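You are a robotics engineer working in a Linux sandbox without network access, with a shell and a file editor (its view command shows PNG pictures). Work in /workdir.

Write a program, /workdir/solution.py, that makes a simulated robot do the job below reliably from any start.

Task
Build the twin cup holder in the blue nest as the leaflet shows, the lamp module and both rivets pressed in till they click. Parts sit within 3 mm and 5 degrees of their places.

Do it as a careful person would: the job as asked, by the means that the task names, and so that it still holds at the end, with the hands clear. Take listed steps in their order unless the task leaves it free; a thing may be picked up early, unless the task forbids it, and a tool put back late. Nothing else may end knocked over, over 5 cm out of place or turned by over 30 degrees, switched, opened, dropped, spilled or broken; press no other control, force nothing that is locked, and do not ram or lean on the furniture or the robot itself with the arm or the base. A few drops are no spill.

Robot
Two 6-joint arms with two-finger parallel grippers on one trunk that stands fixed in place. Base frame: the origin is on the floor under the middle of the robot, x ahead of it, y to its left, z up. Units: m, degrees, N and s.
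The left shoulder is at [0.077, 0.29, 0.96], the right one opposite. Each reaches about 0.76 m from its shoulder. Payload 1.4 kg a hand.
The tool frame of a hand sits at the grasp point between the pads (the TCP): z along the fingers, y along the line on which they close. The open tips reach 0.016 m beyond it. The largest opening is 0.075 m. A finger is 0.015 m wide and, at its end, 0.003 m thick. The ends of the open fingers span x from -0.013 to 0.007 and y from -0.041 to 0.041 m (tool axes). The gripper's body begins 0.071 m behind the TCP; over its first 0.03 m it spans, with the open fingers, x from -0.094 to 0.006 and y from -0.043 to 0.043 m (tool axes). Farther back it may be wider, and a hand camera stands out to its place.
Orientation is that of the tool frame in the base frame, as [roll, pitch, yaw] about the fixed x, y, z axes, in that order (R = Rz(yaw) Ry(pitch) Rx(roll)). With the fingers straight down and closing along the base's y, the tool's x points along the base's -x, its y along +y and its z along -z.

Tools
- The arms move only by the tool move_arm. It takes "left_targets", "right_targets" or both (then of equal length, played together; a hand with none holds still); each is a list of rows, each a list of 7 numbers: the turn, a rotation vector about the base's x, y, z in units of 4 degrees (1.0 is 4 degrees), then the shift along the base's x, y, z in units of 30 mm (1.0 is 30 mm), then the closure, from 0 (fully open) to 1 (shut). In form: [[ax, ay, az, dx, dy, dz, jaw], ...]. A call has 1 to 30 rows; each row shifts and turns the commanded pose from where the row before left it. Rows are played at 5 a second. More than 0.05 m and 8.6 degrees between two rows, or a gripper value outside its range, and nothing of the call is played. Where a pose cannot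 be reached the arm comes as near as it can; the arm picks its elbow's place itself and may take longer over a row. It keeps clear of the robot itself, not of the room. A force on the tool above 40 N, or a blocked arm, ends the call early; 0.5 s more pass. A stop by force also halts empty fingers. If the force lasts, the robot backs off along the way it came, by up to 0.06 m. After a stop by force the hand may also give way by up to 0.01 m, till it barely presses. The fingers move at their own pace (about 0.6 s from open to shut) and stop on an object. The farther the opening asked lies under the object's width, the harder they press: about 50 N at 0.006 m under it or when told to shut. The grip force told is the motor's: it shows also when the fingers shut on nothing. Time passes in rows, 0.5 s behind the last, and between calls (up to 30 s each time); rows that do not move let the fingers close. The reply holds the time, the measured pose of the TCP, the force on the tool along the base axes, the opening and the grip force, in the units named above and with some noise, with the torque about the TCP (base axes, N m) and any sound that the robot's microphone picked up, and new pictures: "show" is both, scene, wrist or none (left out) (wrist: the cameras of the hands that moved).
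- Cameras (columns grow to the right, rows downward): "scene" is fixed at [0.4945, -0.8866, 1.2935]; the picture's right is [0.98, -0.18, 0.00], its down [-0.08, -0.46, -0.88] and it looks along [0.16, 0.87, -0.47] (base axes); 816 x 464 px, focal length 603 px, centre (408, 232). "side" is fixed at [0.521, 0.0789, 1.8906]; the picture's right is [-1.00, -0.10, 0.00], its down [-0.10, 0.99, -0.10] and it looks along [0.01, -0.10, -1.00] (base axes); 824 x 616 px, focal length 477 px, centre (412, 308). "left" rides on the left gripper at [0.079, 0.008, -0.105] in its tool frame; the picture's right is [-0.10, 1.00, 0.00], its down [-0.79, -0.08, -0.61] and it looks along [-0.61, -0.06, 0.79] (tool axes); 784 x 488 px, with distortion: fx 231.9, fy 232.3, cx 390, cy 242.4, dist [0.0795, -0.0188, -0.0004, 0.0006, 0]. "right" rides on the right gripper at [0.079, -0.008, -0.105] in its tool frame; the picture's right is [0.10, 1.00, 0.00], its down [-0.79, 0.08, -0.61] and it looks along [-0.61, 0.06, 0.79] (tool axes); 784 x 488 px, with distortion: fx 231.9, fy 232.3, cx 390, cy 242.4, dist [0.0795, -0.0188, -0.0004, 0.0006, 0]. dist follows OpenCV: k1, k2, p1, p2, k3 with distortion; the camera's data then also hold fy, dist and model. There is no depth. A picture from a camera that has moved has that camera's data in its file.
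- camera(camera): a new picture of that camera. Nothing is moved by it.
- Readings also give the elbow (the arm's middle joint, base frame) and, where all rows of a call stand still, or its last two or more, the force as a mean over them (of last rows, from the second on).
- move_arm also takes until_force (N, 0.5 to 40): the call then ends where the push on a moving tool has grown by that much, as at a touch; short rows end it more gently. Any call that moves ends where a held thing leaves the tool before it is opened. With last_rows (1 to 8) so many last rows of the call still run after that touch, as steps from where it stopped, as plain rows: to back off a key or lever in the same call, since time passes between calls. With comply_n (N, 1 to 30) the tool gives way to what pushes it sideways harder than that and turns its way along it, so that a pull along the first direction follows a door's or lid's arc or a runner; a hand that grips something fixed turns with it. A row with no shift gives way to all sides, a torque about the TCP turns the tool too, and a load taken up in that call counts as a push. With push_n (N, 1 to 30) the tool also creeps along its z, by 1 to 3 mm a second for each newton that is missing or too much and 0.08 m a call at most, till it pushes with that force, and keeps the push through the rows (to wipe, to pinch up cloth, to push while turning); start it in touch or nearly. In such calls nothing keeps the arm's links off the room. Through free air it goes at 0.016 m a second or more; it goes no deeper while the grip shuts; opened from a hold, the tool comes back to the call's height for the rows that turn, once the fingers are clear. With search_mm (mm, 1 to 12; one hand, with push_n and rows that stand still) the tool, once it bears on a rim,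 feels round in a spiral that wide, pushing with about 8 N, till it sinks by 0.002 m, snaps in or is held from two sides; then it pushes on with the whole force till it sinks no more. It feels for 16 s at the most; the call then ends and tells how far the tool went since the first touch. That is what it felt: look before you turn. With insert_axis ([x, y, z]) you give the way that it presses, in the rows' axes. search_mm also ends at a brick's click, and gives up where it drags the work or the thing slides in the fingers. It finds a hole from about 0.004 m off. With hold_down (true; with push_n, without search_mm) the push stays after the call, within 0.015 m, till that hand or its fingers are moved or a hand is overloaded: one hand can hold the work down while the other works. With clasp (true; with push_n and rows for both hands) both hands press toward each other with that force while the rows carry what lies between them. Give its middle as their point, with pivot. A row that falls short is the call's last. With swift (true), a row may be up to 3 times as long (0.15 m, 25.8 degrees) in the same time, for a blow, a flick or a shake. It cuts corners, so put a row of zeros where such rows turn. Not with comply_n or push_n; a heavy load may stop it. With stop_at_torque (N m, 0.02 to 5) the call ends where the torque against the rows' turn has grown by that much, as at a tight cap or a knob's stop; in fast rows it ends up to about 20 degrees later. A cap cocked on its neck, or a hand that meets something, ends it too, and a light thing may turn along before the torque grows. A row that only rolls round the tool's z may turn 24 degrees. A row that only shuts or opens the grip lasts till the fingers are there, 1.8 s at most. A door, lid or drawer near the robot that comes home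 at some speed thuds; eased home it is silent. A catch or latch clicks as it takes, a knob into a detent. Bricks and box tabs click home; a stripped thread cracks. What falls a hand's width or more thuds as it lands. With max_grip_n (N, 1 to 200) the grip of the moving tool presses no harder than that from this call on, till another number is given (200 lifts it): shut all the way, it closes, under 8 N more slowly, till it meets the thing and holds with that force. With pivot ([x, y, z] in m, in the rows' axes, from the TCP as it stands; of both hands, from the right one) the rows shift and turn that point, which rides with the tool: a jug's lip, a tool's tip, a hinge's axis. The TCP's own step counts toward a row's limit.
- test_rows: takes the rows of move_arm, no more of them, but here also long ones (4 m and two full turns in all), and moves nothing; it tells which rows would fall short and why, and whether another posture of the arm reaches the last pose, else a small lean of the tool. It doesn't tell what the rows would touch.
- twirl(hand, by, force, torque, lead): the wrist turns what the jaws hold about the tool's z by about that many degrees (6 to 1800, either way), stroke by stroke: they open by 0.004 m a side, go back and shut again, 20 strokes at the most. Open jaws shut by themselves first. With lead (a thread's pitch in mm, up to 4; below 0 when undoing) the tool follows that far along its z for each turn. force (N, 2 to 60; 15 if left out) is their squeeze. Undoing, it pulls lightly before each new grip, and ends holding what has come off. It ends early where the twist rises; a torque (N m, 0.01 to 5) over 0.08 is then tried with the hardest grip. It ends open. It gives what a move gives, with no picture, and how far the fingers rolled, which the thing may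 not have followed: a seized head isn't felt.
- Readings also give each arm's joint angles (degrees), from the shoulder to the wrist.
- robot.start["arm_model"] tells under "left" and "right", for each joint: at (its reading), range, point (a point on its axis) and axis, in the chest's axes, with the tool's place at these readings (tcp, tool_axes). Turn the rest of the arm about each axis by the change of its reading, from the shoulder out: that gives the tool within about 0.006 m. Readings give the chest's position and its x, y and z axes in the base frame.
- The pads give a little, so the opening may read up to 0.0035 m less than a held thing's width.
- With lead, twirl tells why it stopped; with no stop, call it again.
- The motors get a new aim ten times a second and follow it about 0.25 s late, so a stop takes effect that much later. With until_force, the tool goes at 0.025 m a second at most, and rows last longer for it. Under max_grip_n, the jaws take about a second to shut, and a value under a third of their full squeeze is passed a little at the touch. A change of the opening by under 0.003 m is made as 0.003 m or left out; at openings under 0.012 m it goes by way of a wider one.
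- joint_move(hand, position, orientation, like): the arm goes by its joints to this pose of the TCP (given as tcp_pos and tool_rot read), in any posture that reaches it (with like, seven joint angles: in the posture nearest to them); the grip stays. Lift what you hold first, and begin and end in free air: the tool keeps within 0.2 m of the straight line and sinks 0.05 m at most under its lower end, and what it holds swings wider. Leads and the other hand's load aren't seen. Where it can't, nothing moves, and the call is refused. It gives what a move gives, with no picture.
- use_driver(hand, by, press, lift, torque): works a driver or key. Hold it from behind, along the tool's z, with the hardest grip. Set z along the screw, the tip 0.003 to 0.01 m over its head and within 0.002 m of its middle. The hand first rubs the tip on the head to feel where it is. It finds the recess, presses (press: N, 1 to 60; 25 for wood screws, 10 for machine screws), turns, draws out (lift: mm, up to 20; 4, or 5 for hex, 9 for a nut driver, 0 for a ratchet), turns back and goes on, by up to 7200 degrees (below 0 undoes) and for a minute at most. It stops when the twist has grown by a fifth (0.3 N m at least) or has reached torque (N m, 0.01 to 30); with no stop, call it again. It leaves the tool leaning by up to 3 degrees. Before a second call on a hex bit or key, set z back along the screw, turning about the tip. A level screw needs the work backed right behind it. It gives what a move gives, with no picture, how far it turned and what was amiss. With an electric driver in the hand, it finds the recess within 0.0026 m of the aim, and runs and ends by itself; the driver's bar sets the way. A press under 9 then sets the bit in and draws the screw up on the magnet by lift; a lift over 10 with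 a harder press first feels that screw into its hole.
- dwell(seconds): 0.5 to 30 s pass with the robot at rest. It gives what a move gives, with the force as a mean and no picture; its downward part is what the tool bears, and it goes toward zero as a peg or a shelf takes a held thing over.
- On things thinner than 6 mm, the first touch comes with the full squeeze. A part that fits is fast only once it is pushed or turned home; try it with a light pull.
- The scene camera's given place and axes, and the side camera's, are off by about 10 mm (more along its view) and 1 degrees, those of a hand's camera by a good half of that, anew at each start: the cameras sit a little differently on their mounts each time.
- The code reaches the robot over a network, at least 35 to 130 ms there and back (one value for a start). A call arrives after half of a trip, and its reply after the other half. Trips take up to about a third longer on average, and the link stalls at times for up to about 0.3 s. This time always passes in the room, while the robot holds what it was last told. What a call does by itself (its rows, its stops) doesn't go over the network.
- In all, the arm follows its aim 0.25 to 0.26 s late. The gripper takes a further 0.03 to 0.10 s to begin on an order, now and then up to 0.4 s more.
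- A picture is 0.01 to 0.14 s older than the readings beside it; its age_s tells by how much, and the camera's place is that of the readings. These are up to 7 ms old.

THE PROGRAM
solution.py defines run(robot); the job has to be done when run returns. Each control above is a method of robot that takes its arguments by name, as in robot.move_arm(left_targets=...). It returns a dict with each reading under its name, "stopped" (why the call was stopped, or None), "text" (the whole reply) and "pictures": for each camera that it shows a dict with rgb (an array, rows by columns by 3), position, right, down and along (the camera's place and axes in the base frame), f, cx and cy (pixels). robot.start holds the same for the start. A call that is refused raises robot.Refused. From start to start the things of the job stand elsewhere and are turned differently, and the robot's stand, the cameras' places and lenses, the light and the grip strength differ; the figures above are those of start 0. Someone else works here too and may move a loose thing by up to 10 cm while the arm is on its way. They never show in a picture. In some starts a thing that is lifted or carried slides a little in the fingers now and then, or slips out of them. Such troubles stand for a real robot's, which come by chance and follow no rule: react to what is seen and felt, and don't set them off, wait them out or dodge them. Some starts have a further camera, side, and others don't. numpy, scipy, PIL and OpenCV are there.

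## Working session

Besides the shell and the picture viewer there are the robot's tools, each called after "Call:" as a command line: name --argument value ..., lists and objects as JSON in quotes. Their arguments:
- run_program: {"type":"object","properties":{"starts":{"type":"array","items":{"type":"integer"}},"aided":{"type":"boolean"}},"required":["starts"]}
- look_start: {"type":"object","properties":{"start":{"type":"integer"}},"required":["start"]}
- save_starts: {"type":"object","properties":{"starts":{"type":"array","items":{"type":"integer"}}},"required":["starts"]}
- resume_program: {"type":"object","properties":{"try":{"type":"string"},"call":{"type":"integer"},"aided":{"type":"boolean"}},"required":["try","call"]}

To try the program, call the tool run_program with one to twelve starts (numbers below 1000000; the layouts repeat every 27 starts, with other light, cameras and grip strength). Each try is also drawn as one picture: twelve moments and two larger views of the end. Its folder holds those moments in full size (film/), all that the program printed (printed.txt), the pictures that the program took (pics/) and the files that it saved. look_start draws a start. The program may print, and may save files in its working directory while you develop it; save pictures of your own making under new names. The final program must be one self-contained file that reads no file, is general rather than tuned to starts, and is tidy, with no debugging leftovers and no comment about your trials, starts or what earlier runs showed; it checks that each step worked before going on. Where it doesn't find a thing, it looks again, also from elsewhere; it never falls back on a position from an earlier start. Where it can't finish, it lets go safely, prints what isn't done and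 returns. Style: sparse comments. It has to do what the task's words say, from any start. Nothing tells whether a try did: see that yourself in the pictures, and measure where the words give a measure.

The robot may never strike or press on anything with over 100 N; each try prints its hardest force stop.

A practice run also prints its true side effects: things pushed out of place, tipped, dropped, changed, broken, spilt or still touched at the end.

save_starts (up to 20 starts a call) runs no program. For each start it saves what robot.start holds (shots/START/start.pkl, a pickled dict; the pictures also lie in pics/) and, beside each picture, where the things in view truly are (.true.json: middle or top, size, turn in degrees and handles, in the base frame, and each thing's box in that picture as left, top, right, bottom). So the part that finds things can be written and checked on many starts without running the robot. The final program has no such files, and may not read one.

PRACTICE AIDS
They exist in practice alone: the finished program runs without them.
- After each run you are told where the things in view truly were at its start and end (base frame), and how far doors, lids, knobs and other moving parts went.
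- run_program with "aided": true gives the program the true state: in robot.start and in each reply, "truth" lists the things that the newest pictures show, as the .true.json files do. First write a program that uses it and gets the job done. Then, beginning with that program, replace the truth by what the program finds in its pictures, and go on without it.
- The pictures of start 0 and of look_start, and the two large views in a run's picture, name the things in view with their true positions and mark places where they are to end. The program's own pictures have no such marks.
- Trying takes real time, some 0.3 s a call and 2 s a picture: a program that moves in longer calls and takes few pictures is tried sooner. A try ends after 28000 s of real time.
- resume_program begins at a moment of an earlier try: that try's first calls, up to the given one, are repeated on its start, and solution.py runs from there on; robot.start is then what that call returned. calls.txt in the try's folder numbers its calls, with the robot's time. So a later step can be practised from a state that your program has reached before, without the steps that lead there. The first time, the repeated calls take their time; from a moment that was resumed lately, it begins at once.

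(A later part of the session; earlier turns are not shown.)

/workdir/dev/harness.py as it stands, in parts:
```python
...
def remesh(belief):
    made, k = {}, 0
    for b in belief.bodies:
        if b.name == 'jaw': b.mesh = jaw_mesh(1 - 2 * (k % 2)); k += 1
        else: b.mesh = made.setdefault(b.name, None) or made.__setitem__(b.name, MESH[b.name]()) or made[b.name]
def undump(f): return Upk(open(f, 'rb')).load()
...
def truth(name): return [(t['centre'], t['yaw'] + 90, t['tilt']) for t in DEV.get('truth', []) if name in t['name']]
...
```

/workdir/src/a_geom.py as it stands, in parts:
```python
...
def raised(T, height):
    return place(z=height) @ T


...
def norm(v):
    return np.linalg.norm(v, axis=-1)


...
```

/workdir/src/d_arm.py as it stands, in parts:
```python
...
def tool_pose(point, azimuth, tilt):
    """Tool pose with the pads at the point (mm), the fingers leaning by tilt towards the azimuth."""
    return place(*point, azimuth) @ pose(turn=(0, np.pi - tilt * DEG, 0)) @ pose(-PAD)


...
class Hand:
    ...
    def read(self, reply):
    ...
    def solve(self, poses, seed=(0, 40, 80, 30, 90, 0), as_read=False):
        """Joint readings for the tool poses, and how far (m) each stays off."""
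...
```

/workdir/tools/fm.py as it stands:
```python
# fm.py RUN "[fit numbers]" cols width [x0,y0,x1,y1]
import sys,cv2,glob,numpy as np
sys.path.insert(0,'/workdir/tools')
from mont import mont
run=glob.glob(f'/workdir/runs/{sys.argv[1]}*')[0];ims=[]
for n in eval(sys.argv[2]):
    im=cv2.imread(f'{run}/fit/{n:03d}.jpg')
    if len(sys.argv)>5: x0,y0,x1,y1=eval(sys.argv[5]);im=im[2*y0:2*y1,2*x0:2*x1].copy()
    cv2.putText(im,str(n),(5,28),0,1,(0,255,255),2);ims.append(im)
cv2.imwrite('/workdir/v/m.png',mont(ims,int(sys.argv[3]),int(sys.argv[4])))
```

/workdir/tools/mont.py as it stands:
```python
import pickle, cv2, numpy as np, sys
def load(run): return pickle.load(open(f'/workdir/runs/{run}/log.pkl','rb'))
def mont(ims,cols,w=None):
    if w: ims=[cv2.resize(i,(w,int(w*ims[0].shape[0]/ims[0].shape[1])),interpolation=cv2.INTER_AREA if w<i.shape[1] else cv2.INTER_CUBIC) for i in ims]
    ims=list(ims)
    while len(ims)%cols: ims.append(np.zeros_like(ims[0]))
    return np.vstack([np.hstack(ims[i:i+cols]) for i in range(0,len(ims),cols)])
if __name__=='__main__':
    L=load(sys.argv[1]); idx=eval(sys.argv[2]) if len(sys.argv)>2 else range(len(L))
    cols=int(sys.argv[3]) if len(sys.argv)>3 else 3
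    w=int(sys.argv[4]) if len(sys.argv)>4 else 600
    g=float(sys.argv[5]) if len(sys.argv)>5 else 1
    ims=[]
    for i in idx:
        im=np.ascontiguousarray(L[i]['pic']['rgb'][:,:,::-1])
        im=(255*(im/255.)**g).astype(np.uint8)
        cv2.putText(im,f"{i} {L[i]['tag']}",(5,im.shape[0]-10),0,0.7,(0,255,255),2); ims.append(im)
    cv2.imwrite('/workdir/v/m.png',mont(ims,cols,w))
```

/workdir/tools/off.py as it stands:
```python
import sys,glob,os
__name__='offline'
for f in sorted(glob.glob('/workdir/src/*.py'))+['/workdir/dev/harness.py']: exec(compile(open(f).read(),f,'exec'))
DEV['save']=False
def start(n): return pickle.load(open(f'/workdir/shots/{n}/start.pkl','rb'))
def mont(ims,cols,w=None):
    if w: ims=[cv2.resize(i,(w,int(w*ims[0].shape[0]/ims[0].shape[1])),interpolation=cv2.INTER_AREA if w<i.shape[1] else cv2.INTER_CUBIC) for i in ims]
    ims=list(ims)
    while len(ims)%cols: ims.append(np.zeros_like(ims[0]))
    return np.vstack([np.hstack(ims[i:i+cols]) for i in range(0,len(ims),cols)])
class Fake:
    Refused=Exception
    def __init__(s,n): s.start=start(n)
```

Call:
run_program --starts '[11,3,4,5,6,7,8,9]' --aided true

```text
start 11: the program ran to its end; ended at 54 s after 23 calls; force stops 0; side effects: ch housing is still touched; picture: runs/021_start11/film.png
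truly, at the start (base frame, m): assembly nest middle [0.534, -0.016, 0.749], turned -99.0 degrees; holder housing middle [0.576, 0.273, 0.798], turned -98.0 degrees; trim plate middle [0.597, -0.303, 0.773], turned -89.0 degrees; well mat middle [0.456, 0.379, 0.774], turned -98.0 degrees; light ring middle [0.44, 0.269, 0.773], turned -98.0 degrees; centring finger middle [0.365, 0.395, 0.774], turned -98.0 degrees; centring finger middle [0.358, 0.341, 0.774], turned -98.0 degrees; centring finger middle [0.35, 0.286, 0.774], turned -98.0 degrees; well mat middle [0.461, -0.219, 0.774], turned -89.0 degrees; light ring middle [0.463, -0.33, 0.773], turned -89.0 degrees; centring finger middle [0.369, -0.218, 0.774], turned -89.0 degrees; centring finger middle [0.37, -0.273, 0.774], turned -89.0 degrees; centring finger middle [0.371, -0.328, 0.774], turned -89.0 degrees; push rivet middle [0.428, 0.184, 0.758], turned -98.0 degrees; push rivet middle [0.465, -0.416, 0.758], turned -89.0 degrees; lamp module middle [0.379, -0.393, 0.761], turned -89.0 degrees
truly, at the end (base frame, m): assembly nest middle [0.44, -0.001, 0.749], turned -91.0 degrees; holder housing middle [0.418, 0.006, 0.806], turned -90.0 degrees; trim plate middle [0.597, -0.303, 0.773], turned -89.0 degrees; well mat middle [0.456, 0.379, 0.774], turned -98.0 degrees; light ring middle [0.44, 0.269, 0.773], turned -98.0 degrees; centring finger middle [0.365, 0.395, 0.774], turned -98.0 degrees; centring finger middle [0.358, 0.341, 0.774], turned -98.0 degrees; centring finger middle [0.35, 0.286, 0.774], turned -98.0 degrees; well mat middle [0.461, -0.219, 0.774], turned -89.0 degrees; light ring middle [0.463, -0.33, 0.773], turned -89.0 degrees; centring finger middle [0.369, -0.218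, 0.774], turned -89.0 degrees; centring finger middle [0.37, -0.273, 0.774], turned -89.0 degrees; centring finger middle [0.371, -0.328, 0.774], turned -89.0 degrees; push rivet middle [0.428, 0.184, 0.758], turned -98.0 degrees; push rivet middle [0.465, -0.416, 0.758], turned -89.0 degrees; lamp module middle [0.379, -0.393, 0.761], turned -89.0 degrees
LOST nest 0

start 3: the program ran to its end; ended at 65 s after 30 calls; force stops 0; side effects: ch nest is still touched; picture: runs/021_start3/film.png
truly, at the start (base frame, m): assembly nest middle [0.639, 0.032, 0.749], turned -89.0 degrees; holder housing middle [0.69, 0.351, 0.798], turned -86.0 degrees; trim plate middle [0.676, -0.249, 0.773], turned -92.0 degrees; well mat middle [0.55, 0.429, 0.774], turned -86.0 degrees; light ring middle [0.557, 0.319, 0.773], turned -86.0 degrees; centring finger middle [0.458, 0.426, 0.774], turned -86.0 degrees; centring finger middle [0.462, 0.371, 0.774], turned -86.0 degrees; centring finger middle [0.465, 0.317, 0.774], turned -86.0 degrees; well mat middle [0.545, -0.159, 0.774], turned -92.0 degrees; light ring middle [0.542, -0.27, 0.773], turned -92.0 degrees; centring finger middle [0.453, -0.153, 0.774], turned -92.0 degrees; centring finger middle [0.451, -0.208, 0.774], turned -92.0 degrees; centring finger middle [0.45, -0.263, 0.774], turned -92.0 degrees; push rivet middle [0.563, 0.233, 0.758], turned -86.0 degrees; push rivet middle [0.539, -0.355, 0.758], turned -92.0 degrees; lamp module middle [0.454, -0.328, 0.761], turned -92.0 degrees
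truly, at the end (base frame, m): assembly nest middle [0.714, 0.048, 0.749], turned -78.0 degrees; holder housing middle [0.69, 0.351, 0.798], turned -86.0 degrees; trim plate middle [0.676, -0.249, 0.773], turned -92.0 degrees; well mat middle [0.55, 0.429, 0.774], turned -86.0 degrees; light ring middle [0.557, 0.319, 0.773], turned -86.0 degrees; centring finger middle [0.458, 0.426, 0.774], turned -86.0 degrees; centring finger middle [0.462, 0.371, 0.774], turned -86.0 degrees; centring finger middle [0.465, 0.317, 0.774], turned -86.0 degrees; well mat middle [0.545, -0.159, 0.774], turned -92.0 degrees; light ring middle [0.542, -0.27, 0.773], turned -92.0 degrees; centring finger middle [0.453, -0.153, 0.774], turned -92.0 degrees; centring finger middle [0.451, -0.208, 0.774], turned -92.0 degrees; centring finger middle [0.45, -0.263, 0.774], turned -92.0 degrees; push rivet middle [0.563, 0.233, 0.758], turned -86.0 degrees; push rivet middle [0.539, -0.355, 0.758], turned -92.0 degrees; lamp module middle [0.454, -0.328, 0.761], turned -92.0 degrees
LOST nest 0

start 4: the program ran to its end; ended at 125 s after 54 calls; force stops 0; side effects: none; picture: runs/021_start4/film.png
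truly, at the start (base frame, m): assembly nest middle [0.616, 0.005, 0.749], turned -98.0 degrees; holder housing middle [0.64, 0.299, 0.798], turned -88.0 degrees; trim plate middle [0.636, -0.322, 0.773], turned -94.0 degrees; well mat middle [0.503, 0.381, 0.774], turned -88.0 degrees; light ring middle [0.507, 0.27, 0.773], turned -88.0 degrees; centring finger middle [0.411, 0.38, 0.774], turned -88.0 degrees; centring finger middle [0.413, 0.325, 0.774], turned -88.0 degrees; centring finger middle [0.415, 0.27, 0.774], turned -88.0 degrees; well mat middle [0.508, -0.226, 0.774], turned -94.0 degrees; light ring middle [0.5, -0.337, 0.773], turned -94.0 degrees; centring finger middle [0.416, -0.217, 0.774], turned -94.0 degrees; centring finger middle [0.412, -0.272, 0.774], turned -94.0 degrees; centring finger middle [0.409, -0.327, 0.774], turned -94.0 degrees; push rivet middle [0.511, 0.184, 0.758], turned -88.0 degrees; push rivet middle [0.495, -0.423, 0.758], turned -94.0 degrees; lamp module middle [0.411, -0.392, 0.761], turned -94.0 degrees
truly, at the end (base frame, m): assembly nest middle [0.445, -0.008, 0.749], turned -90.0 degrees; holder housing middle [0.446, -0.008, 0.784], turned -90.0 degrees; trim plate middle [0.636, -0.322, 0.773], turned -94.0 degrees; well mat middle [0.446, 0.048, 0.764], turned -90.0 degrees; light ring middle [0.507, 0.27, 0.773], turned -88.0 degrees; centring finger middle [0.411, 0.38, 0.774], turned -88.0 degrees; centring finger middle [0.413, 0.325, 0.774], turned -88.0 degrees; centring finger middle [0.415, 0.27, 0.774], turned -88.0 degrees; well mat middle [0.478, -0.228, 0.774], turned -93.0 degrees; light ring middle [0.5, -0.337, 0.773], turned -94.0 degrees; centring finger middle [0.416, -0.217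, 0.774], turned -94.0 degrees; centring finger middle [0.412, -0.272, 0.774], turned -94.0 degrees; centring finger middle [0.409, -0.327, 0.774], turned -94.0 degrees; push rivet middle [0.511, 0.184, 0.758], turned -88.0 degrees; push rivet middle [0.495, -0.423, 0.758], turned -94.0 degrees; lamp module middle [0.411, -0.392, 0.761], turned -94.0 degrees
LOST mat 2

start 5: the program ran to its end; ended at 678 s after 283 calls; force stops 0; side effects: none; picture: runs/021_start5/film.png
truly, at the start (base frame, m): assembly nest middle [0.597, -0.004, 0.749], turned -85.0 degrees; holder housing middle [0.641, 0.278, 0.798], turned -91.0 degrees; trim plate middle [0.628, -0.288, 0.773], turned -91.0 degrees; well mat middle [0.509, 0.368, 0.774], turned -91.0 degrees; light ring middle [0.507, 0.257, 0.773], turned -91.0 degrees; centring finger middle [0.417, 0.372, 0.774], turned -91.0 degrees; centring finger middle [0.416, 0.317, 0.774], turned -91.0 degrees; centring finger middle [0.415, 0.262, 0.774], turned -91.0 degrees; well mat middle [0.496, -0.199, 0.774], turned -91.0 degrees; light ring middle [0.494, -0.31, 0.773], turned -91.0 degrees; centring finger middle [0.404, -0.194, 0.774], turned -91.0 degrees; centring finger middle [0.403, -0.249, 0.774], turned -91.0 degrees; centring finger middle [0.402, -0.304, 0.774], turned -91.0 degrees; push rivet middle [0.506, 0.171, 0.758], turned -91.0 degrees; push rivet middle [0.492, -0.395, 0.758], turned -91.0 degrees; lamp module middle [0.407, -0.369, 0.761], turned -91.0 degrees
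truly, at the end (base frame, m): assembly nest middle [0.533, 0.001, 0.749], turned -84.0 degrees; holder housing middle [0.533, 0.001, 0.784], turned -84.0 degrees; trim plate middle [0.533, 0.001, 0.82], turned -84.0 degrees; well mat middle [0.529, 0.058, 0.764], turned -83.0 degrees; light ring middle [0.527, 0.056, 0.81], turned -57.0 degrees; centring finger middle [0.565, 0.039, 0.794], turned -114.0 degrees; centring finger middle [0.493, 0.032, 0.794], turned 126.0 degrees; centring finger middle [0.523, 0.099, 0.794], turned 6.0 degrees; well mat middle [0.539, -0.054, 0.764], turned -83.0 degrees; light ring middle [0.54, -0.055, 0.81], turned -50.0 degrees; centring finger middle [0.572, -0.03, 0.794], turned -54.0 degrees; centring finger middle [0.5, -0.037, 0.794], turned 66.0 degrees; centring finger middle [0.543, -0.096, 0.794], turned -174.0 degrees; push rivet middle [0.571, 0.005, 0.821], turned -129.0 degrees; push rivet middle [0.495, -0.003, 0.821], turned -84.0 degrees; lamp module middle [0.533, 0.001, 0.805], turned -84.0 degrees

start 6: the program ran to its end; ended at 612 s after 265 calls; force stops 0; side effects: none; picture: runs/021_start6/film.png
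truly, at the start (base frame, m): assembly nest middle [0.597, -0.003, 0.749], turned -102.0 degrees; holder housing middle [0.634, 0.311, 0.798], turned -90.0 degrees; trim plate middle [0.627, -0.325, 0.773], turned -97.0 degrees; well mat middle [0.5, 0.399, 0.774], turned -90.0 degrees; light ring middle [0.5, 0.288, 0.773], turned -90.0 degrees; centring finger middle [0.408, 0.402, 0.774], turned -90.0 degrees; centring finger middle [0.408, 0.347, 0.774], turned -90.0 degrees; centring finger middle [0.407, 0.292, 0.774], turned -90.0 degrees; well mat middle [0.504, -0.222, 0.774], turned -97.0 degrees; light ring middle [0.491, -0.332, 0.773], turned -97.0 degrees; centring finger middle [0.413, -0.208, 0.774], turned -97.0 degrees; centring finger middle [0.407, -0.262, 0.774], turned -97.0 degrees; centring finger middle [0.4, -0.317, 0.774], turned -97.0 degrees; push rivet middle [0.499, 0.202, 0.758], turned -90.0 degrees; push rivet middle [0.48, -0.418, 0.758], turned -97.0 degrees; lamp module middle [0.398, -0.382, 0.761], turned -97.0 degrees
truly, at the end (base frame, m): assembly nest middle [0.571, 0.004, 0.749], turned -100.0 degrees; holder housing middle [0.571, 0.004, 0.784], turned -99.0 degrees; trim plate middle [0.572, 0.003, 0.82], turned -99.0 degrees; well mat middle [0.582, 0.059, 0.764], turned -100.0 degrees; light ring middle [0.583, 0.06, 0.81], turned -70.0 degrees; centring finger middle [0.614, 0.032, 0.794], turned -129.0 degrees; centring finger middle [0.542, 0.044, 0.794], turned 111.0 degrees; centring finger middle [0.588, 0.101, 0.794], turned -9.0 degrees; well mat middle [0.564, -0.052, 0.764], turned -99.0 degrees; light ring middle [0.564, -0.053, 0.81], turned -66.0 degrees; centring finger middle [0.602, -0.037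, 0.794], turned -70.0 degrees; centring finger middle [0.53, -0.025, 0.794], turned 51.0 degrees; centring finger middle [0.556, -0.094, 0.794], turned 171.0 degrees; push rivet middle [0.609, -0.003, 0.821], turned -130.0 degrees; push rivet middle [0.534, 0.01, 0.821], turned -99.0 degrees; lamp module middle [0.571, 0.004, 0.805], turned -99.0 degrees

start 7: the program ran to its end; ended at 81 s after 37 calls; force stops 0; side effects: none; picture: runs/021_start7/film.png
truly, at the start (base frame, m): assembly nest middle [0.666, -0.004, 0.749], turned -85.0 degrees; holder housing middle [0.678, 0.294, 0.798], turned -92.0 degrees; trim plate middle [0.676, -0.323, 0.773], turned -96.0 degrees; well mat middle [0.547, 0.385, 0.774], turned -92.0 degrees; light ring middle [0.543, 0.274, 0.773], turned -92.0 degrees; centring finger middle [0.455, 0.392, 0.774], turned -92.0 degrees; centring finger middle [0.453, 0.337, 0.774], turned -92.0 degrees; centring finger middle [0.451, 0.282, 0.774], turned -92.0 degrees; well mat middle [0.551, -0.223, 0.774], turned -96.0 degrees; light ring middle [0.54, -0.334, 0.773], turned -96.0 degrees; centring finger middle [0.46, -0.211, 0.774], turned -96.0 degrees; centring finger middle [0.454, -0.266, 0.774], turned -96.0 degrees; centring finger middle [0.449, -0.321, 0.774], turned -96.0 degrees; push rivet middle [0.54, 0.188, 0.758], turned -92.0 degrees; push rivet middle [0.532, -0.419, 0.758], turned -96.0 degrees; lamp module middle [0.449, -0.386, 0.761], turned -96.0 degrees
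truly, at the end (base frame, m): assembly nest middle [0.454, -0.004, 0.749], turned -91.0 degrees; holder housing middle [0.662, 0.319, 0.798], turned -91.0 degrees; trim plate middle [0.676, -0.323, 0.773], turned -96.0 degrees; well mat middle [0.547, 0.385, 0.774], turned -92.0 degrees; light ring middle [0.543, 0.274, 0.773], turned -92.0 degrees; centring finger middle [0.455, 0.392, 0.774], turned -92.0 degrees; centring finger middle [0.453, 0.337, 0.774], turned -92.0 degrees; centring finger middle [0.451, 0.282, 0.774], turned -92.0 degrees; well mat middle [0.551, -0.223, 0.774], turned -96.0 degrees; light ring middle [0.54, -0.334, 0.773], turned -96.0 degrees; centring finger middle [0.46, -0.211, 0.774], turned -96.0 degrees; centring finger middle [0.454, -0.266, 0.774], turned -96.0 degrees; centring finger middle [0.449, -0.321, 0.774], turned -96.0 degrees; push rivet middle [0.54, 0.188, 0.758], turned -92.0 degrees; push rivet middle [0.532, -0.419, 0.758], turned -96.0 degrees; lamp module middle [0.449, -0.386, 0.761], turned -96.0 degrees
LOST housing 0

start 8: the program ran to its end; ended at 122 s after 50 calls; force stops 0; side effects: none; picture: runs/021_start8/film.png
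truly, at the start (base frame, m): assembly nest middle [0.64, 0.09, 0.749], turned -90.0 degrees; holder housing middle [0.681, 0.369, 0.798], turned -88.0 degrees; trim plate middle [0.681, -0.203, 0.773], turned -84.0 degrees; well mat middle [0.545, 0.452, 0.774], turned -88.0 degrees; light ring middle [0.548, 0.341, 0.773], turned -88.0 degrees; centring finger middle [0.452, 0.451, 0.774], turned -88.0 degrees; centring finger middle [0.454, 0.396, 0.774], turned -88.0 degrees; centring finger middle [0.456, 0.342, 0.774], turned -88.0 degrees; well mat middle [0.539, -0.131, 0.774], turned -84.0 degrees; light ring middle [0.55, -0.241, 0.773], turned -84.0 degrees; centring finger middle [0.447, -0.137, 0.774], turned -84.0 degrees; centring finger middle [0.453, -0.192, 0.774], turned -84.0 degrees; centring finger middle [0.458, -0.247, 0.774], turned -84.0 degrees; push rivet middle [0.551, 0.255, 0.758], turned -88.0 degrees; push rivet middle [0.559, -0.327, 0.758], turned -84.0 degrees; lamp module middle [0.471, -0.311, 0.761], turned -84.0 degrees
truly, at the end (base frame, m): assembly nest middle [0.448, 0.072, 0.749], turned -90.0 degrees; holder housing middle [0.449, 0.072, 0.79], turned -89.0 degrees; trim plate middle [0.681, -0.203, 0.773], turned -84.0 degrees; well mat middle [0.545, 0.452, 0.774], turned -88.0 degrees; light ring middle [0.548, 0.341, 0.773], turned -88.0 degrees; centring finger middle [0.452, 0.451, 0.774], turned -88.0 degrees; centring finger middle [0.454, 0.396, 0.774], turned -88.0 degrees; centring finger middle [0.456, 0.342, 0.774], turned -88.0 degrees; well mat middle [0.539, -0.131, 0.774], turned -84.0 degrees; light ring middle [0.55, -0.241, 0.773], turned -84.0 degrees; centring finger middle [0.447, -0.137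, 0.774], turned -84.0 degrees; centring finger middle [0.453, -0.192, 0.774], turned -84.0 degrees; centring finger middle [0.458, -0.247, 0.774], turned -84.0 degrees; push rivet middle [0.551, 0.255, 0.758], turned -88.0 degrees; push rivet middle [0.559, -0.327, 0.758], turned -84.0 degrees; lamp module middle [0.471, -0.311, 0.761], turned -84.0 degrees
LOST nest 0

start 9: the program ran to its end; ended at 617 s after 261 calls; force stops 0; side effects: none; picture: runs/021_start9/film.png
truly, at the start (base frame, m): assembly nest middle [0.59, -0.06, 0.749], turned -90.0 degrees; holder housing middle [0.64, 0.234, 0.798], turned -85.0 degrees; trim plate middle [0.655, -0.335, 0.773], turned -90.0 degrees; well mat middle [0.498, 0.308, 0.774], turned -85.0 degrees; light ring middle [0.508, 0.198, 0.773], turned -85.0 degrees; centring finger middle [0.406, 0.303, 0.774], turned -85.0 degrees; centring finger middle [0.411, 0.248, 0.774], turned -85.0 degrees; centring finger middle [0.416, 0.193, 0.774], turned -85.0 degrees; well mat middle [0.52, -0.249, 0.774], turned -90.0 degrees; light ring middle [0.521, -0.36, 0.773], turned -90.0 degrees; centring finger middle [0.428, -0.246, 0.774], turned -90.0 degrees; centring finger middle [0.428, -0.301, 0.774], turned -90.0 degrees; centring finger middle [0.429, -0.356, 0.774], turned -90.0 degrees; push rivet middle [0.516, 0.112, 0.758], turned -85.0 degrees; push rivet middle [0.521, -0.446, 0.758], turned -90.0 degrees; lamp module middle [0.435, -0.421, 0.761], turned -90.0 degrees
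truly, at the end (base frame, m): assembly nest middle [0.585, -0.057, 0.749], turned -88.0 degrees; holder housing middle [0.585, -0.057, 0.784], turned -87.0 degrees; trim plate middle [0.585, -0.058, 0.82], turned -87.0 degrees; well mat middle [0.584, -0.001, 0.764], turned -85.0 degrees; light ring middle [0.584, -0.001, 0.81], turned -61.0 degrees; centring finger middle [0.621, -0.021, 0.794], turned -117.0 degrees; centring finger middle [0.548, -0.025, 0.794], turned 123.0 degrees; centring finger middle [0.581, 0.04, 0.794], turned 3.0 degrees; well mat middle [0.589, -0.113, 0.764], turned -87.0 degrees; light ring middle [0.59, -0.114, 0.81], turned 4.0 degrees; centring finger middle [0.624, -0.09, 0.794], turned -57.0 degrees; centring finger middle [0.551, -0.094, 0.794], turned 63.0 degrees; centring finger middle [0.591, -0.155, 0.794], turned -177.0 degrees; push rivet middle [0.623, -0.055, 0.821], turned -132.0 degrees; push rivet middle [0.547, -0.059, 0.821], turned -57.0 degrees; lamp module middle [0.585, -0.057, 0.805], turned -87.0 degrees
```

```bash
cd /workdir; cat > tools/lg.sh <<'E'
#!/bin/sh
# lg.sh RUN [fit]: log without long lines
if [ -n "$2" ]; then cat /workdir/runs/$1/log.txt | cut -c1-${3:-200}; else grep -v "] fit\|CHECKPOINT\|anchor" /workdir/runs/$1/log.txt | tr -s ' ' | cut -c1-200; fi
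E
chmod +x tools/lg.sh; cat > tools/tr.py <<'E'
# tr.py RUN : changes of the true places
import sys,json,numpy as np
last={}
for l in open(f'/workdir/runs/{sys.argv[1]}/truth.txt'):
    call,things=json.loads(l)
    for t in things:
        n=t['name'];c=np.array(t['centre'])*1000
        if len(sys.argv)>2 and sys.argv[2] not in n: continue
        seen=last.setdefault(n,[])
        if not any(np.linalg.norm(c-p)<1.5 for p in seen):
            seen.append(c)
            if call>6 or len(sys.argv)>2: print(call,n,c.round(),t['yaw']+90,t['tilt'])
E
for s in 11 3 8; do echo == $s; tools/lg.sh 021_start$s | tail -32; done; for s in 11 3 5; do echo == $s; python3 tools/tr.py 021_start$s nest; done
```

```text
== 11
[6 10s] nest right 3.466577891541481 (-5, 0, 9, 0, 25.5) 25.0 [440. 3.11 740. 0. 0. 0. ]
[10 21s] fetch miss [ 0.18 -0.64 0.65] [ 0.25 0.87 0.05 -0.46 0.62 0.37]
[11 23s] at part [-2.2 1.04 -2.99 -0.19 -0.35 0.27]
[12 24s] gap 25.4
[12 24s] drag [529.25 -11.21 740. 0. 0. -7.74] 12 [ 0.24 1.16 -0.07 -0.01 -0.15 0.45]
[13 25s] drag [476.26 0.83 740. 0. 0. -0.77] 10.578072819124042 [ 2.23 -0.74 0.92 7.18 -6. -0.21]
[14 27s] drag [430.57 6.45 740. 0. 0. 0.45] 9.616383735257802 [ 1.92 -1.03 2.26 5.52 -5.18 -0.54]
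[16 33s] nest at [435.45 2.09 740. 0. 0. -0.47]
[16 33s] INSTALL housing left 2.7504461716867774 (0, 0, 38, 0, 37) 22.0 0.0 0.0
[20 44s] fetch miss [ 1.09 -0.29 0.74] [ 0.25 0.78 0.39 -0.5 0.43 0.37]
[21 46s] at part [-0.61 -0.24 -0.08 -0.17 -0.16 -0.27]
[22 47s] gap 36.5
[23 54s] LOST nest
== 3
[6 10s] nest left 5.872914582781641 (-5, 0, 9, 0, 25.5) 46.0 [463.06 46.26 740. 0. 0. 0. ]
[9 19s] LOST nest
[18 36s] nest left 182.28110008261976 (-5, 0, 9, -12, 25.5) 52.0 [459.44 47.29 740. 0. 0. 0. ]
[21 47s] STOPPED stopped in row 30 (left hand): the arm was blocked (hand on something outside); the commanded pose is now the measured one
[21 47s] TEXT ['stopped in row 30 (left hand): the arm was blocked (hand on something outside); the commanded pose is now the measured one']
[23 51s] STOPPED stopped in row 10 (left hand): the arm was blocked (hand on something outside); the commanded pose is now the measured one
[23 51s] TEXT ['stopped in row 10 (left hand): the arm was blocked (hand on something outside); the commanded pose is now the measured one']
[24 52s] fetch miss [ -3.98 3.48 -11.42] [ 0.27 0.65 0.45 -0.67 0.51 0.59]
[25 56s] STOPPED stopped in row 10 (left hand): the arm was blocked (hand on something outside); the commanded pose is now the measured one
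[25 56s] TEXT ['stopped in row 10 (left hand): the arm was blocked (hand on something outside); the commanded pose is now the measured one']
[26 57s] fetch miss [ -2.36 7.11 -11.95] [ 0.27 0.65 0.45 -0.67 0.51 0.59]
[27 61s] STOPPED stopped in row 10 (left hand): the arm was blocked (hand on something outside); the commanded pose is now the measured one
[27 61s] TEXT ['stopped in row 10 (left hand): the arm was blocked (hand on something outside); the commanded pose is now the measured one']
[28 62s] fetch miss [ -5.73 6.37 -10.41] [ 0.27 0.65 0.45 -0.67 0.51 0.59]
[29 64s] STOPPED stopped in row 4 (left hand): the arm was blocked (hand on something outside); the commanded pose is now the measured one
[29 64s] TEXT ['left hand out of reach, approached as far as the arm can: row 3 (row 3: the arm is stretched; short by 0.021 m and 4.0 degrees)', 'stopped in row 4 (left hand): the arm was blocked (ha
[30 65s] LOST nest
== 8
[12 25s] gap 25.4
[12 25s] drag [639.06 92.68 740. 0. 0. 0.37] 12 [ 0.15 0.9 0.48 0.22 -0.05 0.37]
[13 27s] drag [592.84 86.24 740. 0. 0. -0.75] 11.336918934941334 [ 2.04 -0.98 1.85 8.24 -3.4 0.3 ]
[14 28s] drag [546.36 80.18 740. 0. 0. -1.04] 10.654599297612851 [ 1.85 -0.78 2.14 7.27 -3.23 0.48]
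[15 30s] drag [502.45 76.42 740. 0. 0. -0.8 ] 10.248122699445123 [ 1.81 -0.64 1.97 7.34 -3.43 0.46]
[16 32s] drag [459.64 73.4 740. 0. 0. -0.52] 9.957592659700152 [ 1.66 -0.51 1.85 7.24 -3.77 0.21]
[17 33s] drag [443.68 73.56 740. 0. 0. -0.47] 9.635038767184046 [ 1.55 -0.43 2.05 7.09 -3.03 0.02]
[19 39s] nest at [450.63 74.58 740. 0. 0. 0.47]
[19 39s] INSTALL housing left 5.443626988949052 (0, 0, 38, 0, 37) 43.0 0.0 0.0
[23 49s] fetch miss [-0.01 -0.04 0.6 ] [ 0.27 0.99 0.24 -0.48 0.7 0.66]
[24 51s] at part [-2. -0.03 -0.99 -0.04 -0.2 0.06]
[25 52s] gap 36.9
[27 62s] place miss 2.3 [-1.62 1.42 13.78 0.42 0.17 0.1 ] [ 0.16 0.2 0.16 -1.85 0.83 0.34] grip [-0.08 0.1 0.02 0.3 -0.06 -0.19]
[28 64s] place miss 1.6 [-1.13 0.43 14.48 0.11 0.32 -0.23] [ 0.19 0.23 0.06 -1.85 0.99 0.48] grip [-0.09 0.1 0.01 0.29 -0.06 -0.2 ]
[29 67s] place miss 0.94 [ 0.65 -0.4 15.29 -0.04 -0.09 0.11] [ 0.19 0.24 0.07 -1.82 0.98 0.46] grip [-0.1 0.09 0. 0.29 -0.08 -0.2 ]
[30 69s] plunged [ 8.53 -2.12 10.66 -0.27 -2.11 0.76]
[31 73s] shaken [ 7.62 -0.91 10.73 -0.16 -1.6 0.7 ]
[32 73s] seen [ 7.82 -1.71 10.75 -0.15 -1.65 0.7 ]
[34 80s] place miss 1.13 [-0.58 -0.78 14.68 0.01 0.2 -0.11] [ 0.19 0.12 0.16 -1.84 1.07 0.43] grip [-0.08 0.08 0.08 0.23 -0.43 -0.27]
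[35 83s] place miss 0.75 [ 0.13 -0.42 15.09 -0.01 -0.11 0.23] [ 0.16 0.11 0.17 -1.83 0.99 0.34] grip [-0.08 0.08 0.08 0.22 -0.43 -0.27]
[36 85s] plunged [ 3.94 -1.41 9.91 -0.09 -1.32 0.58]
[37 88s] shaken [ 3.33 -0.9 10.28 0.03 -0.8 0.33]
[38 89s] seen [ 3.29 -1.49 10.28 0.05 -0.77 0.41]
[40 96s] place miss 0.36 [-0.11 0.12 13.92 0.26 0.03 0.09] [ 0.13 -0.02 0.26 -1.87 0.88 0.28] grip [-0.08 0.07 0.1 0.2 -0.52 -0.28]
[41 98s] plunged [ 6.5 -2.33 10.35 -0.07 -1.79 0.38]
[42 102s] shaken [ 6.39 -0.91 10.71 0.04 -1.18 0.22]
[43 103s] seen [ 6.25 -1.31 10.31 0.06 -1.1 0.12]
[45 109s] place miss 0.78 [ 0.22 -0.03 15.92 -0.01 0.03 -0.26] [ 0.17 -0. 0.39 -1.98 1.02 0.47] grip [-0.13 0.07 0.08 0.19 -0.62 -0.27]
[46 111s] plunged [ 8.47 -0.17 10.88 0.05 -2.18 0.76]
[47 115s] shaken [ 6.58 0.12 11.34 0.14 -1.27 0.5 ]
[48 116s] seen [ 7.21 0.17 11.41 0.11 -1.36 0.56]
[50 122s] LOST nest
== 11
1 assembly nest [534. -16. 749.] -9.0 0
13 assembly nest [486.  -7. 749.] -3.0 0
14 assembly nest [440.  -1. 749.] -1.0 0
== 3
1 assembly nest [639.  32. 749.] 1.0 0
9 assembly nest [709.  44. 749.] 13.0 0
10 assembly nest [718.  46. 749.] 13.0 0
23 assembly nest [716.  47. 749.] 13.0 0
29 assembly nest [714.  48. 749.] 12.0 0
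== 5
1 assembly nest [597.  -4. 749.] 5.0 0
13 assembly nest [555.  -3. 749.] 0.0 0
14 assembly nest [511.  -3. 749.] 0.0 0
15 assembly nest [468.  -4. 749.] 0.0 0
16 assembly nest [454.  -8. 749.] 0.0 0
274 assembly nest [465.  -6. 749.] 0.0 0
275 assembly nest [473.  -5. 749.] 0.0 0
276 assembly nest [484.  -4. 749.] 1.0 0
277 assembly nest [497.  -3. 749.] 2.0 0
278 assembly nest [511.  -1. 749.] 4.0 0
279 assembly nest [527.   0. 749.] 5.0 0
280 assembly nest [533.   1. 749.] 6.0 0
```

```bash
cd /workdir; tools/lg.sh 021_start11 fit 260 | tail -8; tools/lg.sh 021_start8 fit 260 | tail -8;  cat > /tmp/a.py <<'E'
exec(open('/workdir/tools/off.py').read())
c=undump('/workdir/runs/020_start2/ck/268_14rivet.pkl');remesh(c.belief)
h=c.hands[0]
for p in ((450,74,790),(450,0,790),(400,-60,830),(450,56,770),(410,330,790),(550,350,770),(680,300,800)):
 for tilt,az in ((10,0),(25,0),(43,0),(25,60),(25,-60)):
    T=tool_pose(p,az,tilt)
    q,off=h.solve([raised(T,20),T])
    print(p,tilt,az,q[1].round(),q[1]-q[0],off[1].round(3))
E
python3 /tmp/a.py
```

```text
[20 44s] fit 16 0.3s tray:31/0.48/0.2 housing:1466/0.81/0.2
[20 44s] fetch miss [ 1.09 -0.29  0.74] [ 0.25  0.78  0.39 -0.5   0.43  0.37]
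[21 46s] at part [-0.61 -0.24 -0.08 -0.17 -0.16 -0.27]
[22 47s] gap 36.5
[23 54s] fit 17 0.4s nest:315/0.06/4.2 housing:1358/0.66/0.8
[23 54s] fit 18 0.4s nest:313/0.11/2.3 housing:1355/0.66/0.8
[23 54s] LOST nest
[23 54s] CHECKPOINT lost
[46 111s] plunged [ 8.47 -0.17 10.88  0.05 -2.18  0.76]
[47 115s] shaken [ 6.58  0.12 11.34  0.14 -1.27  0.5 ]
[48 116s] fit 32 0.4s nest:405/0.78/0.7 housing:954/0.65/0.0
[48 116s] seen [ 7.21  0.17 11.41  0.11 -1.36  0.56]
[50 122s] fit 33 0.3s nest:124/0.49/0.6 housing:1081/0.22/1.2
[50 122s] fit 34 0.3s nest:70/0.12/3.3 housing:1268/0.33/2.8
[50 122s] LOST nest
[50 122s] CHECKPOINT lost
(450, 74, 790) 10 0 [28. 48. 77. 46. 95. 28.] [ 0.01  1.65  1.84 -3.49 -0.    0.01] 0.0
(450, 74, 790) 25 0 [ 31.  37.  98.  23. 103.  29.] [ 0.01  2.18  1.52 -3.69 -0.    0.01] 0.0
(450, 74, 790) 43 0 [ 36.  31. 118.  -5. 114.  28.] [ 0.01  3.05  1.04 -4.08  0.    0.01] 0.0
(450, 74, 790) 25 60 [ 34.  49.  75.  58. 115.  94.] [ 0.01  1.64  1.82 -3.46 -0.    0.01] 0.0
(450, 74, 790) 25 -60 [ 27.  37.  98.  23.  77. -30.] [ 0.01  2.18  1.52 -3.7  -0.    0.01] 0.0
(450, 0, 790) 10 0 [36. 59. 57. 57. 96. 36.] [ 0.01  1.15  2.43 -3.58 -0.    0.  ] 0.0
(450, 0, 790) 25 0 [ 39.  46.  82.  33. 106.  37.] [ 0.01  1.82  1.65 -3.46 -0.    0.01] 0.0
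(450, 0, 790) 43 0 [ 44.  39. 103.   5. 119.  35.] [ 0.01  2.56  1.05 -3.6   0.    0.01] 0.0
(450, 0, 790) 25 60 [ 41.  63.  49.  74. 114. 102.] [ 0.01  0.9   2.84 -3.74 -0.    0.  ] 0.0
(450, 0, 790) 25 -60 [ 35.  45.  85.  27.  80. -23.] [ 0.01  1.91  1.58 -3.49 -0.    0.01] 0.0
(400, -60, 830) 10 0 [45. 58. 49. 66. 97. 44.] [ 0.01  0.19  4.19 -4.38 -0.    0.  ] 0.0
(400, -60, 830) 25 0 [ 49.  45.  74.  45. 109.  46.] [ 0.01  1.18  2.61 -3.78 -0.    0.01] 0.0
(400, -60, 830) 43 0 [ 54.  38.  93.  21. 124.  46.] [ 0.01  1.9   1.83 -3.72  0.    0.01] 0.0
(400, -60, 830) 25 60 [ 49.  70.  26.  88. 113. 112.] [ 0.01 -4.06  6.16  0.   -0.    0.02] 0.029
(400, -60, 830) 25 -60 [ 45.  41.  82.  33.  84. -14.] [ 0.01  1.41  2.36 -3.77 -0.    0.01] 0.0
(450, 56, 770) 10 0 [30. 52. 75. 45. 95. 30.] [ 0.    1.81  1.48 -3.3  -0.    0.01] 0.0
(450, 56, 770) 25 0 [ 34.  42.  96.  22. 104.  31.] [ 0.01  2.33  1.18 -3.5  -0.    0.01] 0.0
(450, 56, 770) 43 0 [ 38.  36. 115.  -7. 115.  30.] [ 0.01  3.16  0.68 -3.84  0.    0.01] 0.0
(450, 56, 770) 25 60 [ 35.  54.  72.  58. 115.  96.] [ 0.01  1.78  1.48 -3.26 -0.    0.01] 0.0
(450, 56, 770) 25 -60 [ 29.  41.  97.  21.  78. -28.] [ 0.01  2.35  1.17 -3.52 -0.    0.01] 0.0
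(410, 330, 790) 10 0 [ -6.  29. 111.  31.  89.  -5.] [ 0.    2.42  1.64 -4.06 -0.    0.01] 0.0
(410, 330, 790) 25 0 [ -6.  19. 129.   8.  88.  -6.] [ 0.01  3.16  1.62 -4.79 -0.    0.01] 0.0
(410, 330, 790) 43 0 [ -7.  13. 149. -24.  85.  -5.] [ 0.01  4.97  1.29 -6.25  0.    0.01] 0.0
(410, 330, 790) 25 60 [ -1.  23. 121.  23. 111.  57.] [ 0.01  2.78  1.63 -4.4  -0.    0.01] 0.0
(410, 330, 790) 25 -60 [-11.  25. 118.  29.  66. -69.] [ 0.    2.67  1.63 -4.3  -0.    0.01] 0.0
(550, 350, 770) 10 0 [-7. 60. 59. 51. 89. -6.] [ 0.    1.47  1.84 -3.31 -0.    0.  ] 0.0
(550, 350, 770) 25 0 [-7. 46. 88. 21. 87. -6.] [ 0.    2.18  1.18 -3.36 -0.    0.  ] 0.0
(550, 350, 770) 43 0 [ -8.  38. 113. -13.  85.  -6.] [ 0.    3.12  0.58 -3.7   0.    0.01] 0.0
(550, 350, 770) 25 60 [ -3.  51.  77.  38. 111.  54.] [ 0.    1.91  1.36 -3.27 -0.    0.  ] 0.0
(550, 350, 770) 25 -60 [-11.  54.  71.  46.  66. -68.] [ 0.    1.78  1.47 -3.26 -0.    0.  ] 0.0
(680, 300, 800) 10 0 [ -1. 105.  20.  88.  90.  -1.] [0.   1.43 0.   0.   0.   0.  ] 0.4
(680, 300, 800) 25 0 [-1. 93. 20. 88. 90. -1.] [0.   1.27 0.   0.   0.   0.  ] 0.308
(680, 300, 800) 43 0 [-1. 58. 65. 14. 90. -1.] [ 0.    1.76  1.4  -3.16  0.    0.  ] 0.0
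(680, 300, 800) 25 60 [  2.  98.  20.  88. 112.  60.] [0.   1.29 0.   0.   0.   0.01] 0.339
(680, 300, 800) 25 -60 [ -4.  98.  20.  88.  68. -61.] [ 0.    1.29  0.    0.   -0.   -0.  ] 0.339
```

```bash
cd /workdir; cat > tools/tc.py <<'E'
# tc.py RUN from to names...
import sys,json,numpy as np
for l in open(f'/workdir/runs/{sys.argv[1]}/truth.txt'):
    call,things=json.loads(l)
    if int(sys.argv[2])<=call<=int(sys.argv[3]): print(call,' | '.join('%s %s %s %s'%(t['name'].split()[-1],(np.array(t['centre'])*1000).round().astype(int),t['yaw']+90,t['tilt']) for t in things if any(n in t['name'] for n in sys.argv[4:])))
E
python3 tools/tc.py 021_start8 24 50 nest housing;python3 tools/tc.py 021_start11 14 50 nest housing; python3 tools/fm.py 021_start11 "[17,18]" 1 1300
```

```text
24 nest [448  72 749] 0.0 0 | housing [681 369 798] 2.0 0
25 nest [448  72 749] 0.0 0 | housing [682 369 799] 2.0 1
26 nest [448  72 749] 0.0 0 | housing [441  78 805] 0.0 2
27 nest [448  72 749] 0.0 0 | housing [449  76 796] 0.0 1
28 nest [448  72 749] 0.0 0 | housing [450  75 797] 0.0 1
29 nest [448  72 749] 0.0 0 | housing [451  75 798] 0.0 1
30 nest [448  72 749] 0.0 0 | housing [458  72 794] 1.0 3
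31 nest [448  72 749] 0.0 0 | housing [457  73 794] 1.0 3
32 nest [448  72 749] 0.0 0 | housing [457  73 794] 1.0 3
33 nest [448  72 749] 0.0 0 | housing [451  75 813] 0.0 1
34 nest [448  72 749] 0.0 0 | housing [450  75 797] 0.0 1
35 nest [448  72 749] 0.0 0 | housing [451  75 797] 0.0 1
36 nest [448  72 749] 0.0 0 | housing [453  72 793] 0.0 2
37 nest [448  72 749] 0.0 0 | housing [453  73 793] 0.0 2
38 nest [448  72 749] 0.0 0 | housing [453  72 793] 0.0 2
39 nest [448  72 749] 0.0 0 | housing [451  76 814] 0.0 1
40 nest [448  72 749] 0.0 0 | housing [451  76 796] 0.0 1
41 nest [448  72 749] 0.0 0 | housing [456  73 794] 0.0 3
42 nest [448  72 749] 0.0 0 | housing [456  73 794] 0.0 2
43 nest [448  72 749] 0.0 0 | housing [456  73 794] 0.0 2
44 nest [448  72 749] 0.0 0 | housing [451  76 815] 0.0 1
45 nest [448  72 749] 0.0 0 | housing [451  76 798] -1.0 1
46 nest [448  72 749] 0.0 0 | housing [458  75 794] 0.0 3
47 nest [448  72 749] 0.0 0 | housing [457  75 794] 0.0 3
48 nest [448  72 749] 0.0 0 | housing [457  75 794] 0.0 3
49 nest [448  72 749] 0.0 0 | housing [451  72 791] 2.0 8
50 nest [448  72 749] 0.0 0 | housing [449  72 790] 1.0 8
14 nest [440  -1 749] -1.0 0 | housing [576 273 798] -8.0 0
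15 nest [440  -1 749] -1.0 0 | housing [576 273 798] -8.0 0
16 nest [440  -1 749] -1.0 0 | housing [576 273 798] -8.0 0
17 nest [440  -1 749] -1.0 0 | housing [576 273 798] -8.0 0
18 nest [440  -1 749] -1.0 0 | housing [576 273 798] -8.0 0
19 nest [440  -1 749] -1.0 0 | housing [576 273 798] -8.0 0
20 nest [440  -1 749] -1.0 0 | housing [576 273 798] -8.0 0
21 nest [440  -1 749] -1.0 0 | housing [576 273 798] -8.0 0
22 nest [440  -1 749] -1.0 0 | housing [576 273 798] -8.0 0
23 nest [440  -1 749] -1.0 0 | housing [418   6 806] 0.0 2
```

View /workdir/v/m.png

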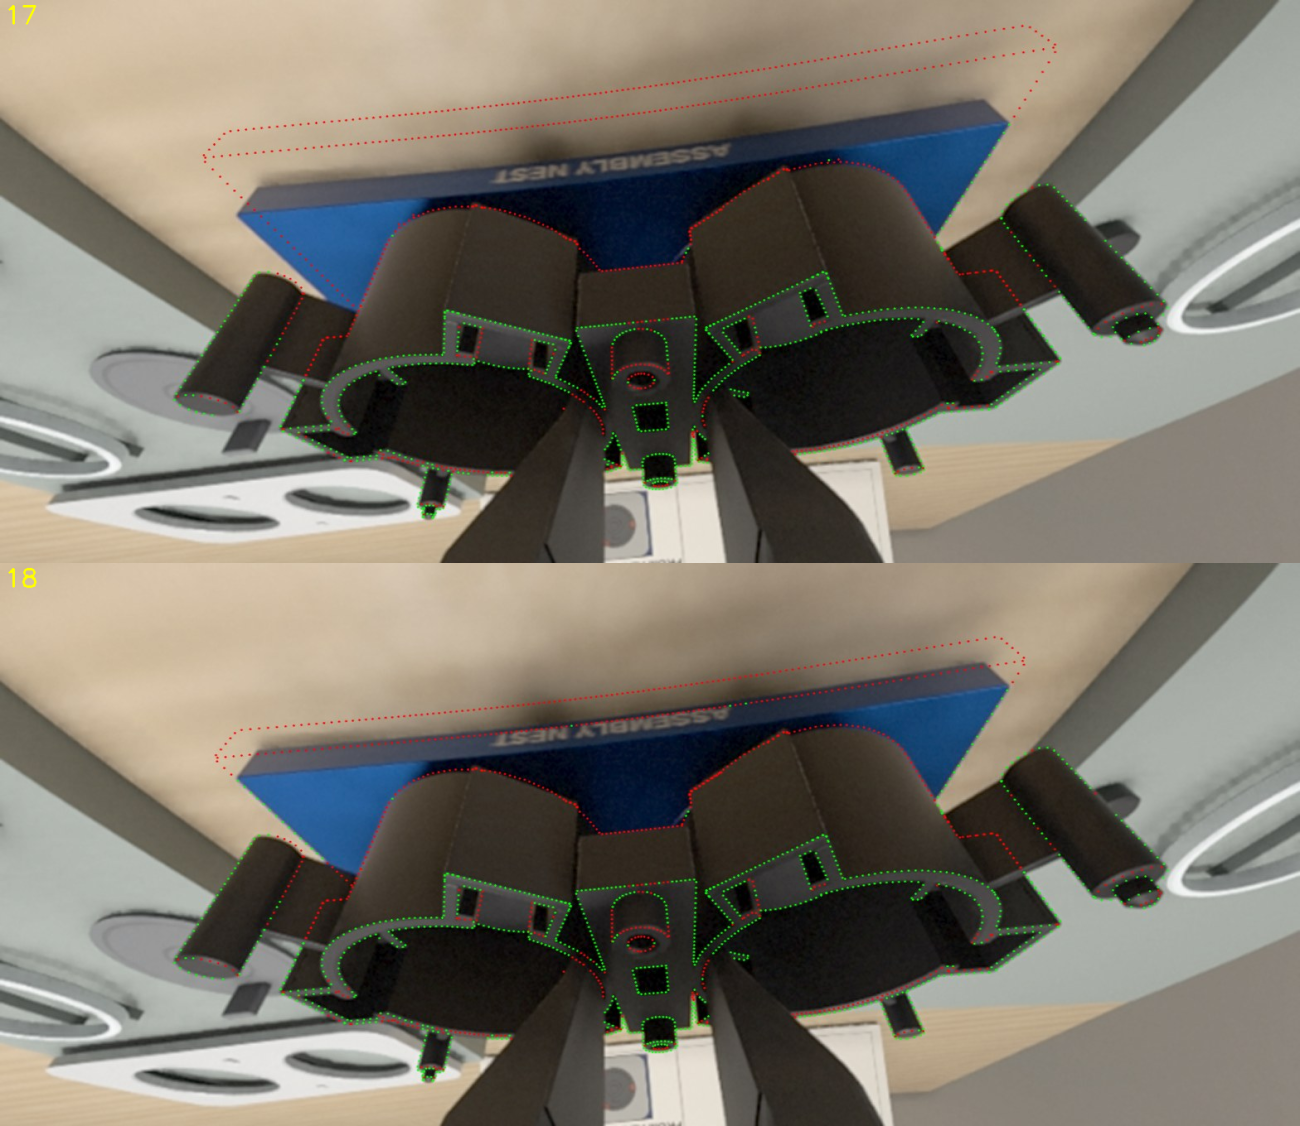

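```bash
cd /workdir; tools/lg.sh 021_start8 fit 220 | sed -n 1,200p | grep -n "fit" | sed -n 10,24p; python3 tools/fm.py 021_start8 "[14,15,19,21]" 2 900
```

```text
10:[6 11s] fit 10 0.1s nest:232/0.72/2.2
14:[9 19s] fit 11 0.2s nest:711/0.02/1.9
15:[9 19s] fit 12 0.1s nest:638/0.70/5.3
16:[10 22s] fit 13 0.1s nest:716/0.58/0.8
26:[19 39s] fit 14 0.1s nest:425/0.62/3.4
31:[22 46s] fit 15 0.3s tray:19/0.05/1.2 housing:1142/0.19/1.3
32:[22 46s] fit 16 0.3s tray:20/0.85/0.9 housing:1125/0.73/0.9
33:[23 49s] fit 17 0.2s tray:42/0.76/0.3 housing:1075/0.70/0.3
37:[26 59s] fit 18 0.3s nest:359/0.79/3.9 housing:950/0.66/0.3
38:[27 62s] fit 19 0.4s nest:388/0.84/0.8 housing:947/0.65/0.0
40:[28 64s] fit 20 0.3s nest:385/0.84/0.3 housing:953/0.65/0.0
42:[29 67s] fit 21 0.2s nest:386/0.81/0.2 housing:959/0.63/0.0
46:[32 73s] fit 22 0.4s nest:412/0.79/0.5 housing:944/0.64/0.0
48:[33 77s] fit 23 0.3s nest:313/0.68/0.4 housing:956/0.63/0.3
49:[34 80s] fit 24 0.3s nest:383/0.86/0.4 housing:951/0.64/0.0
```

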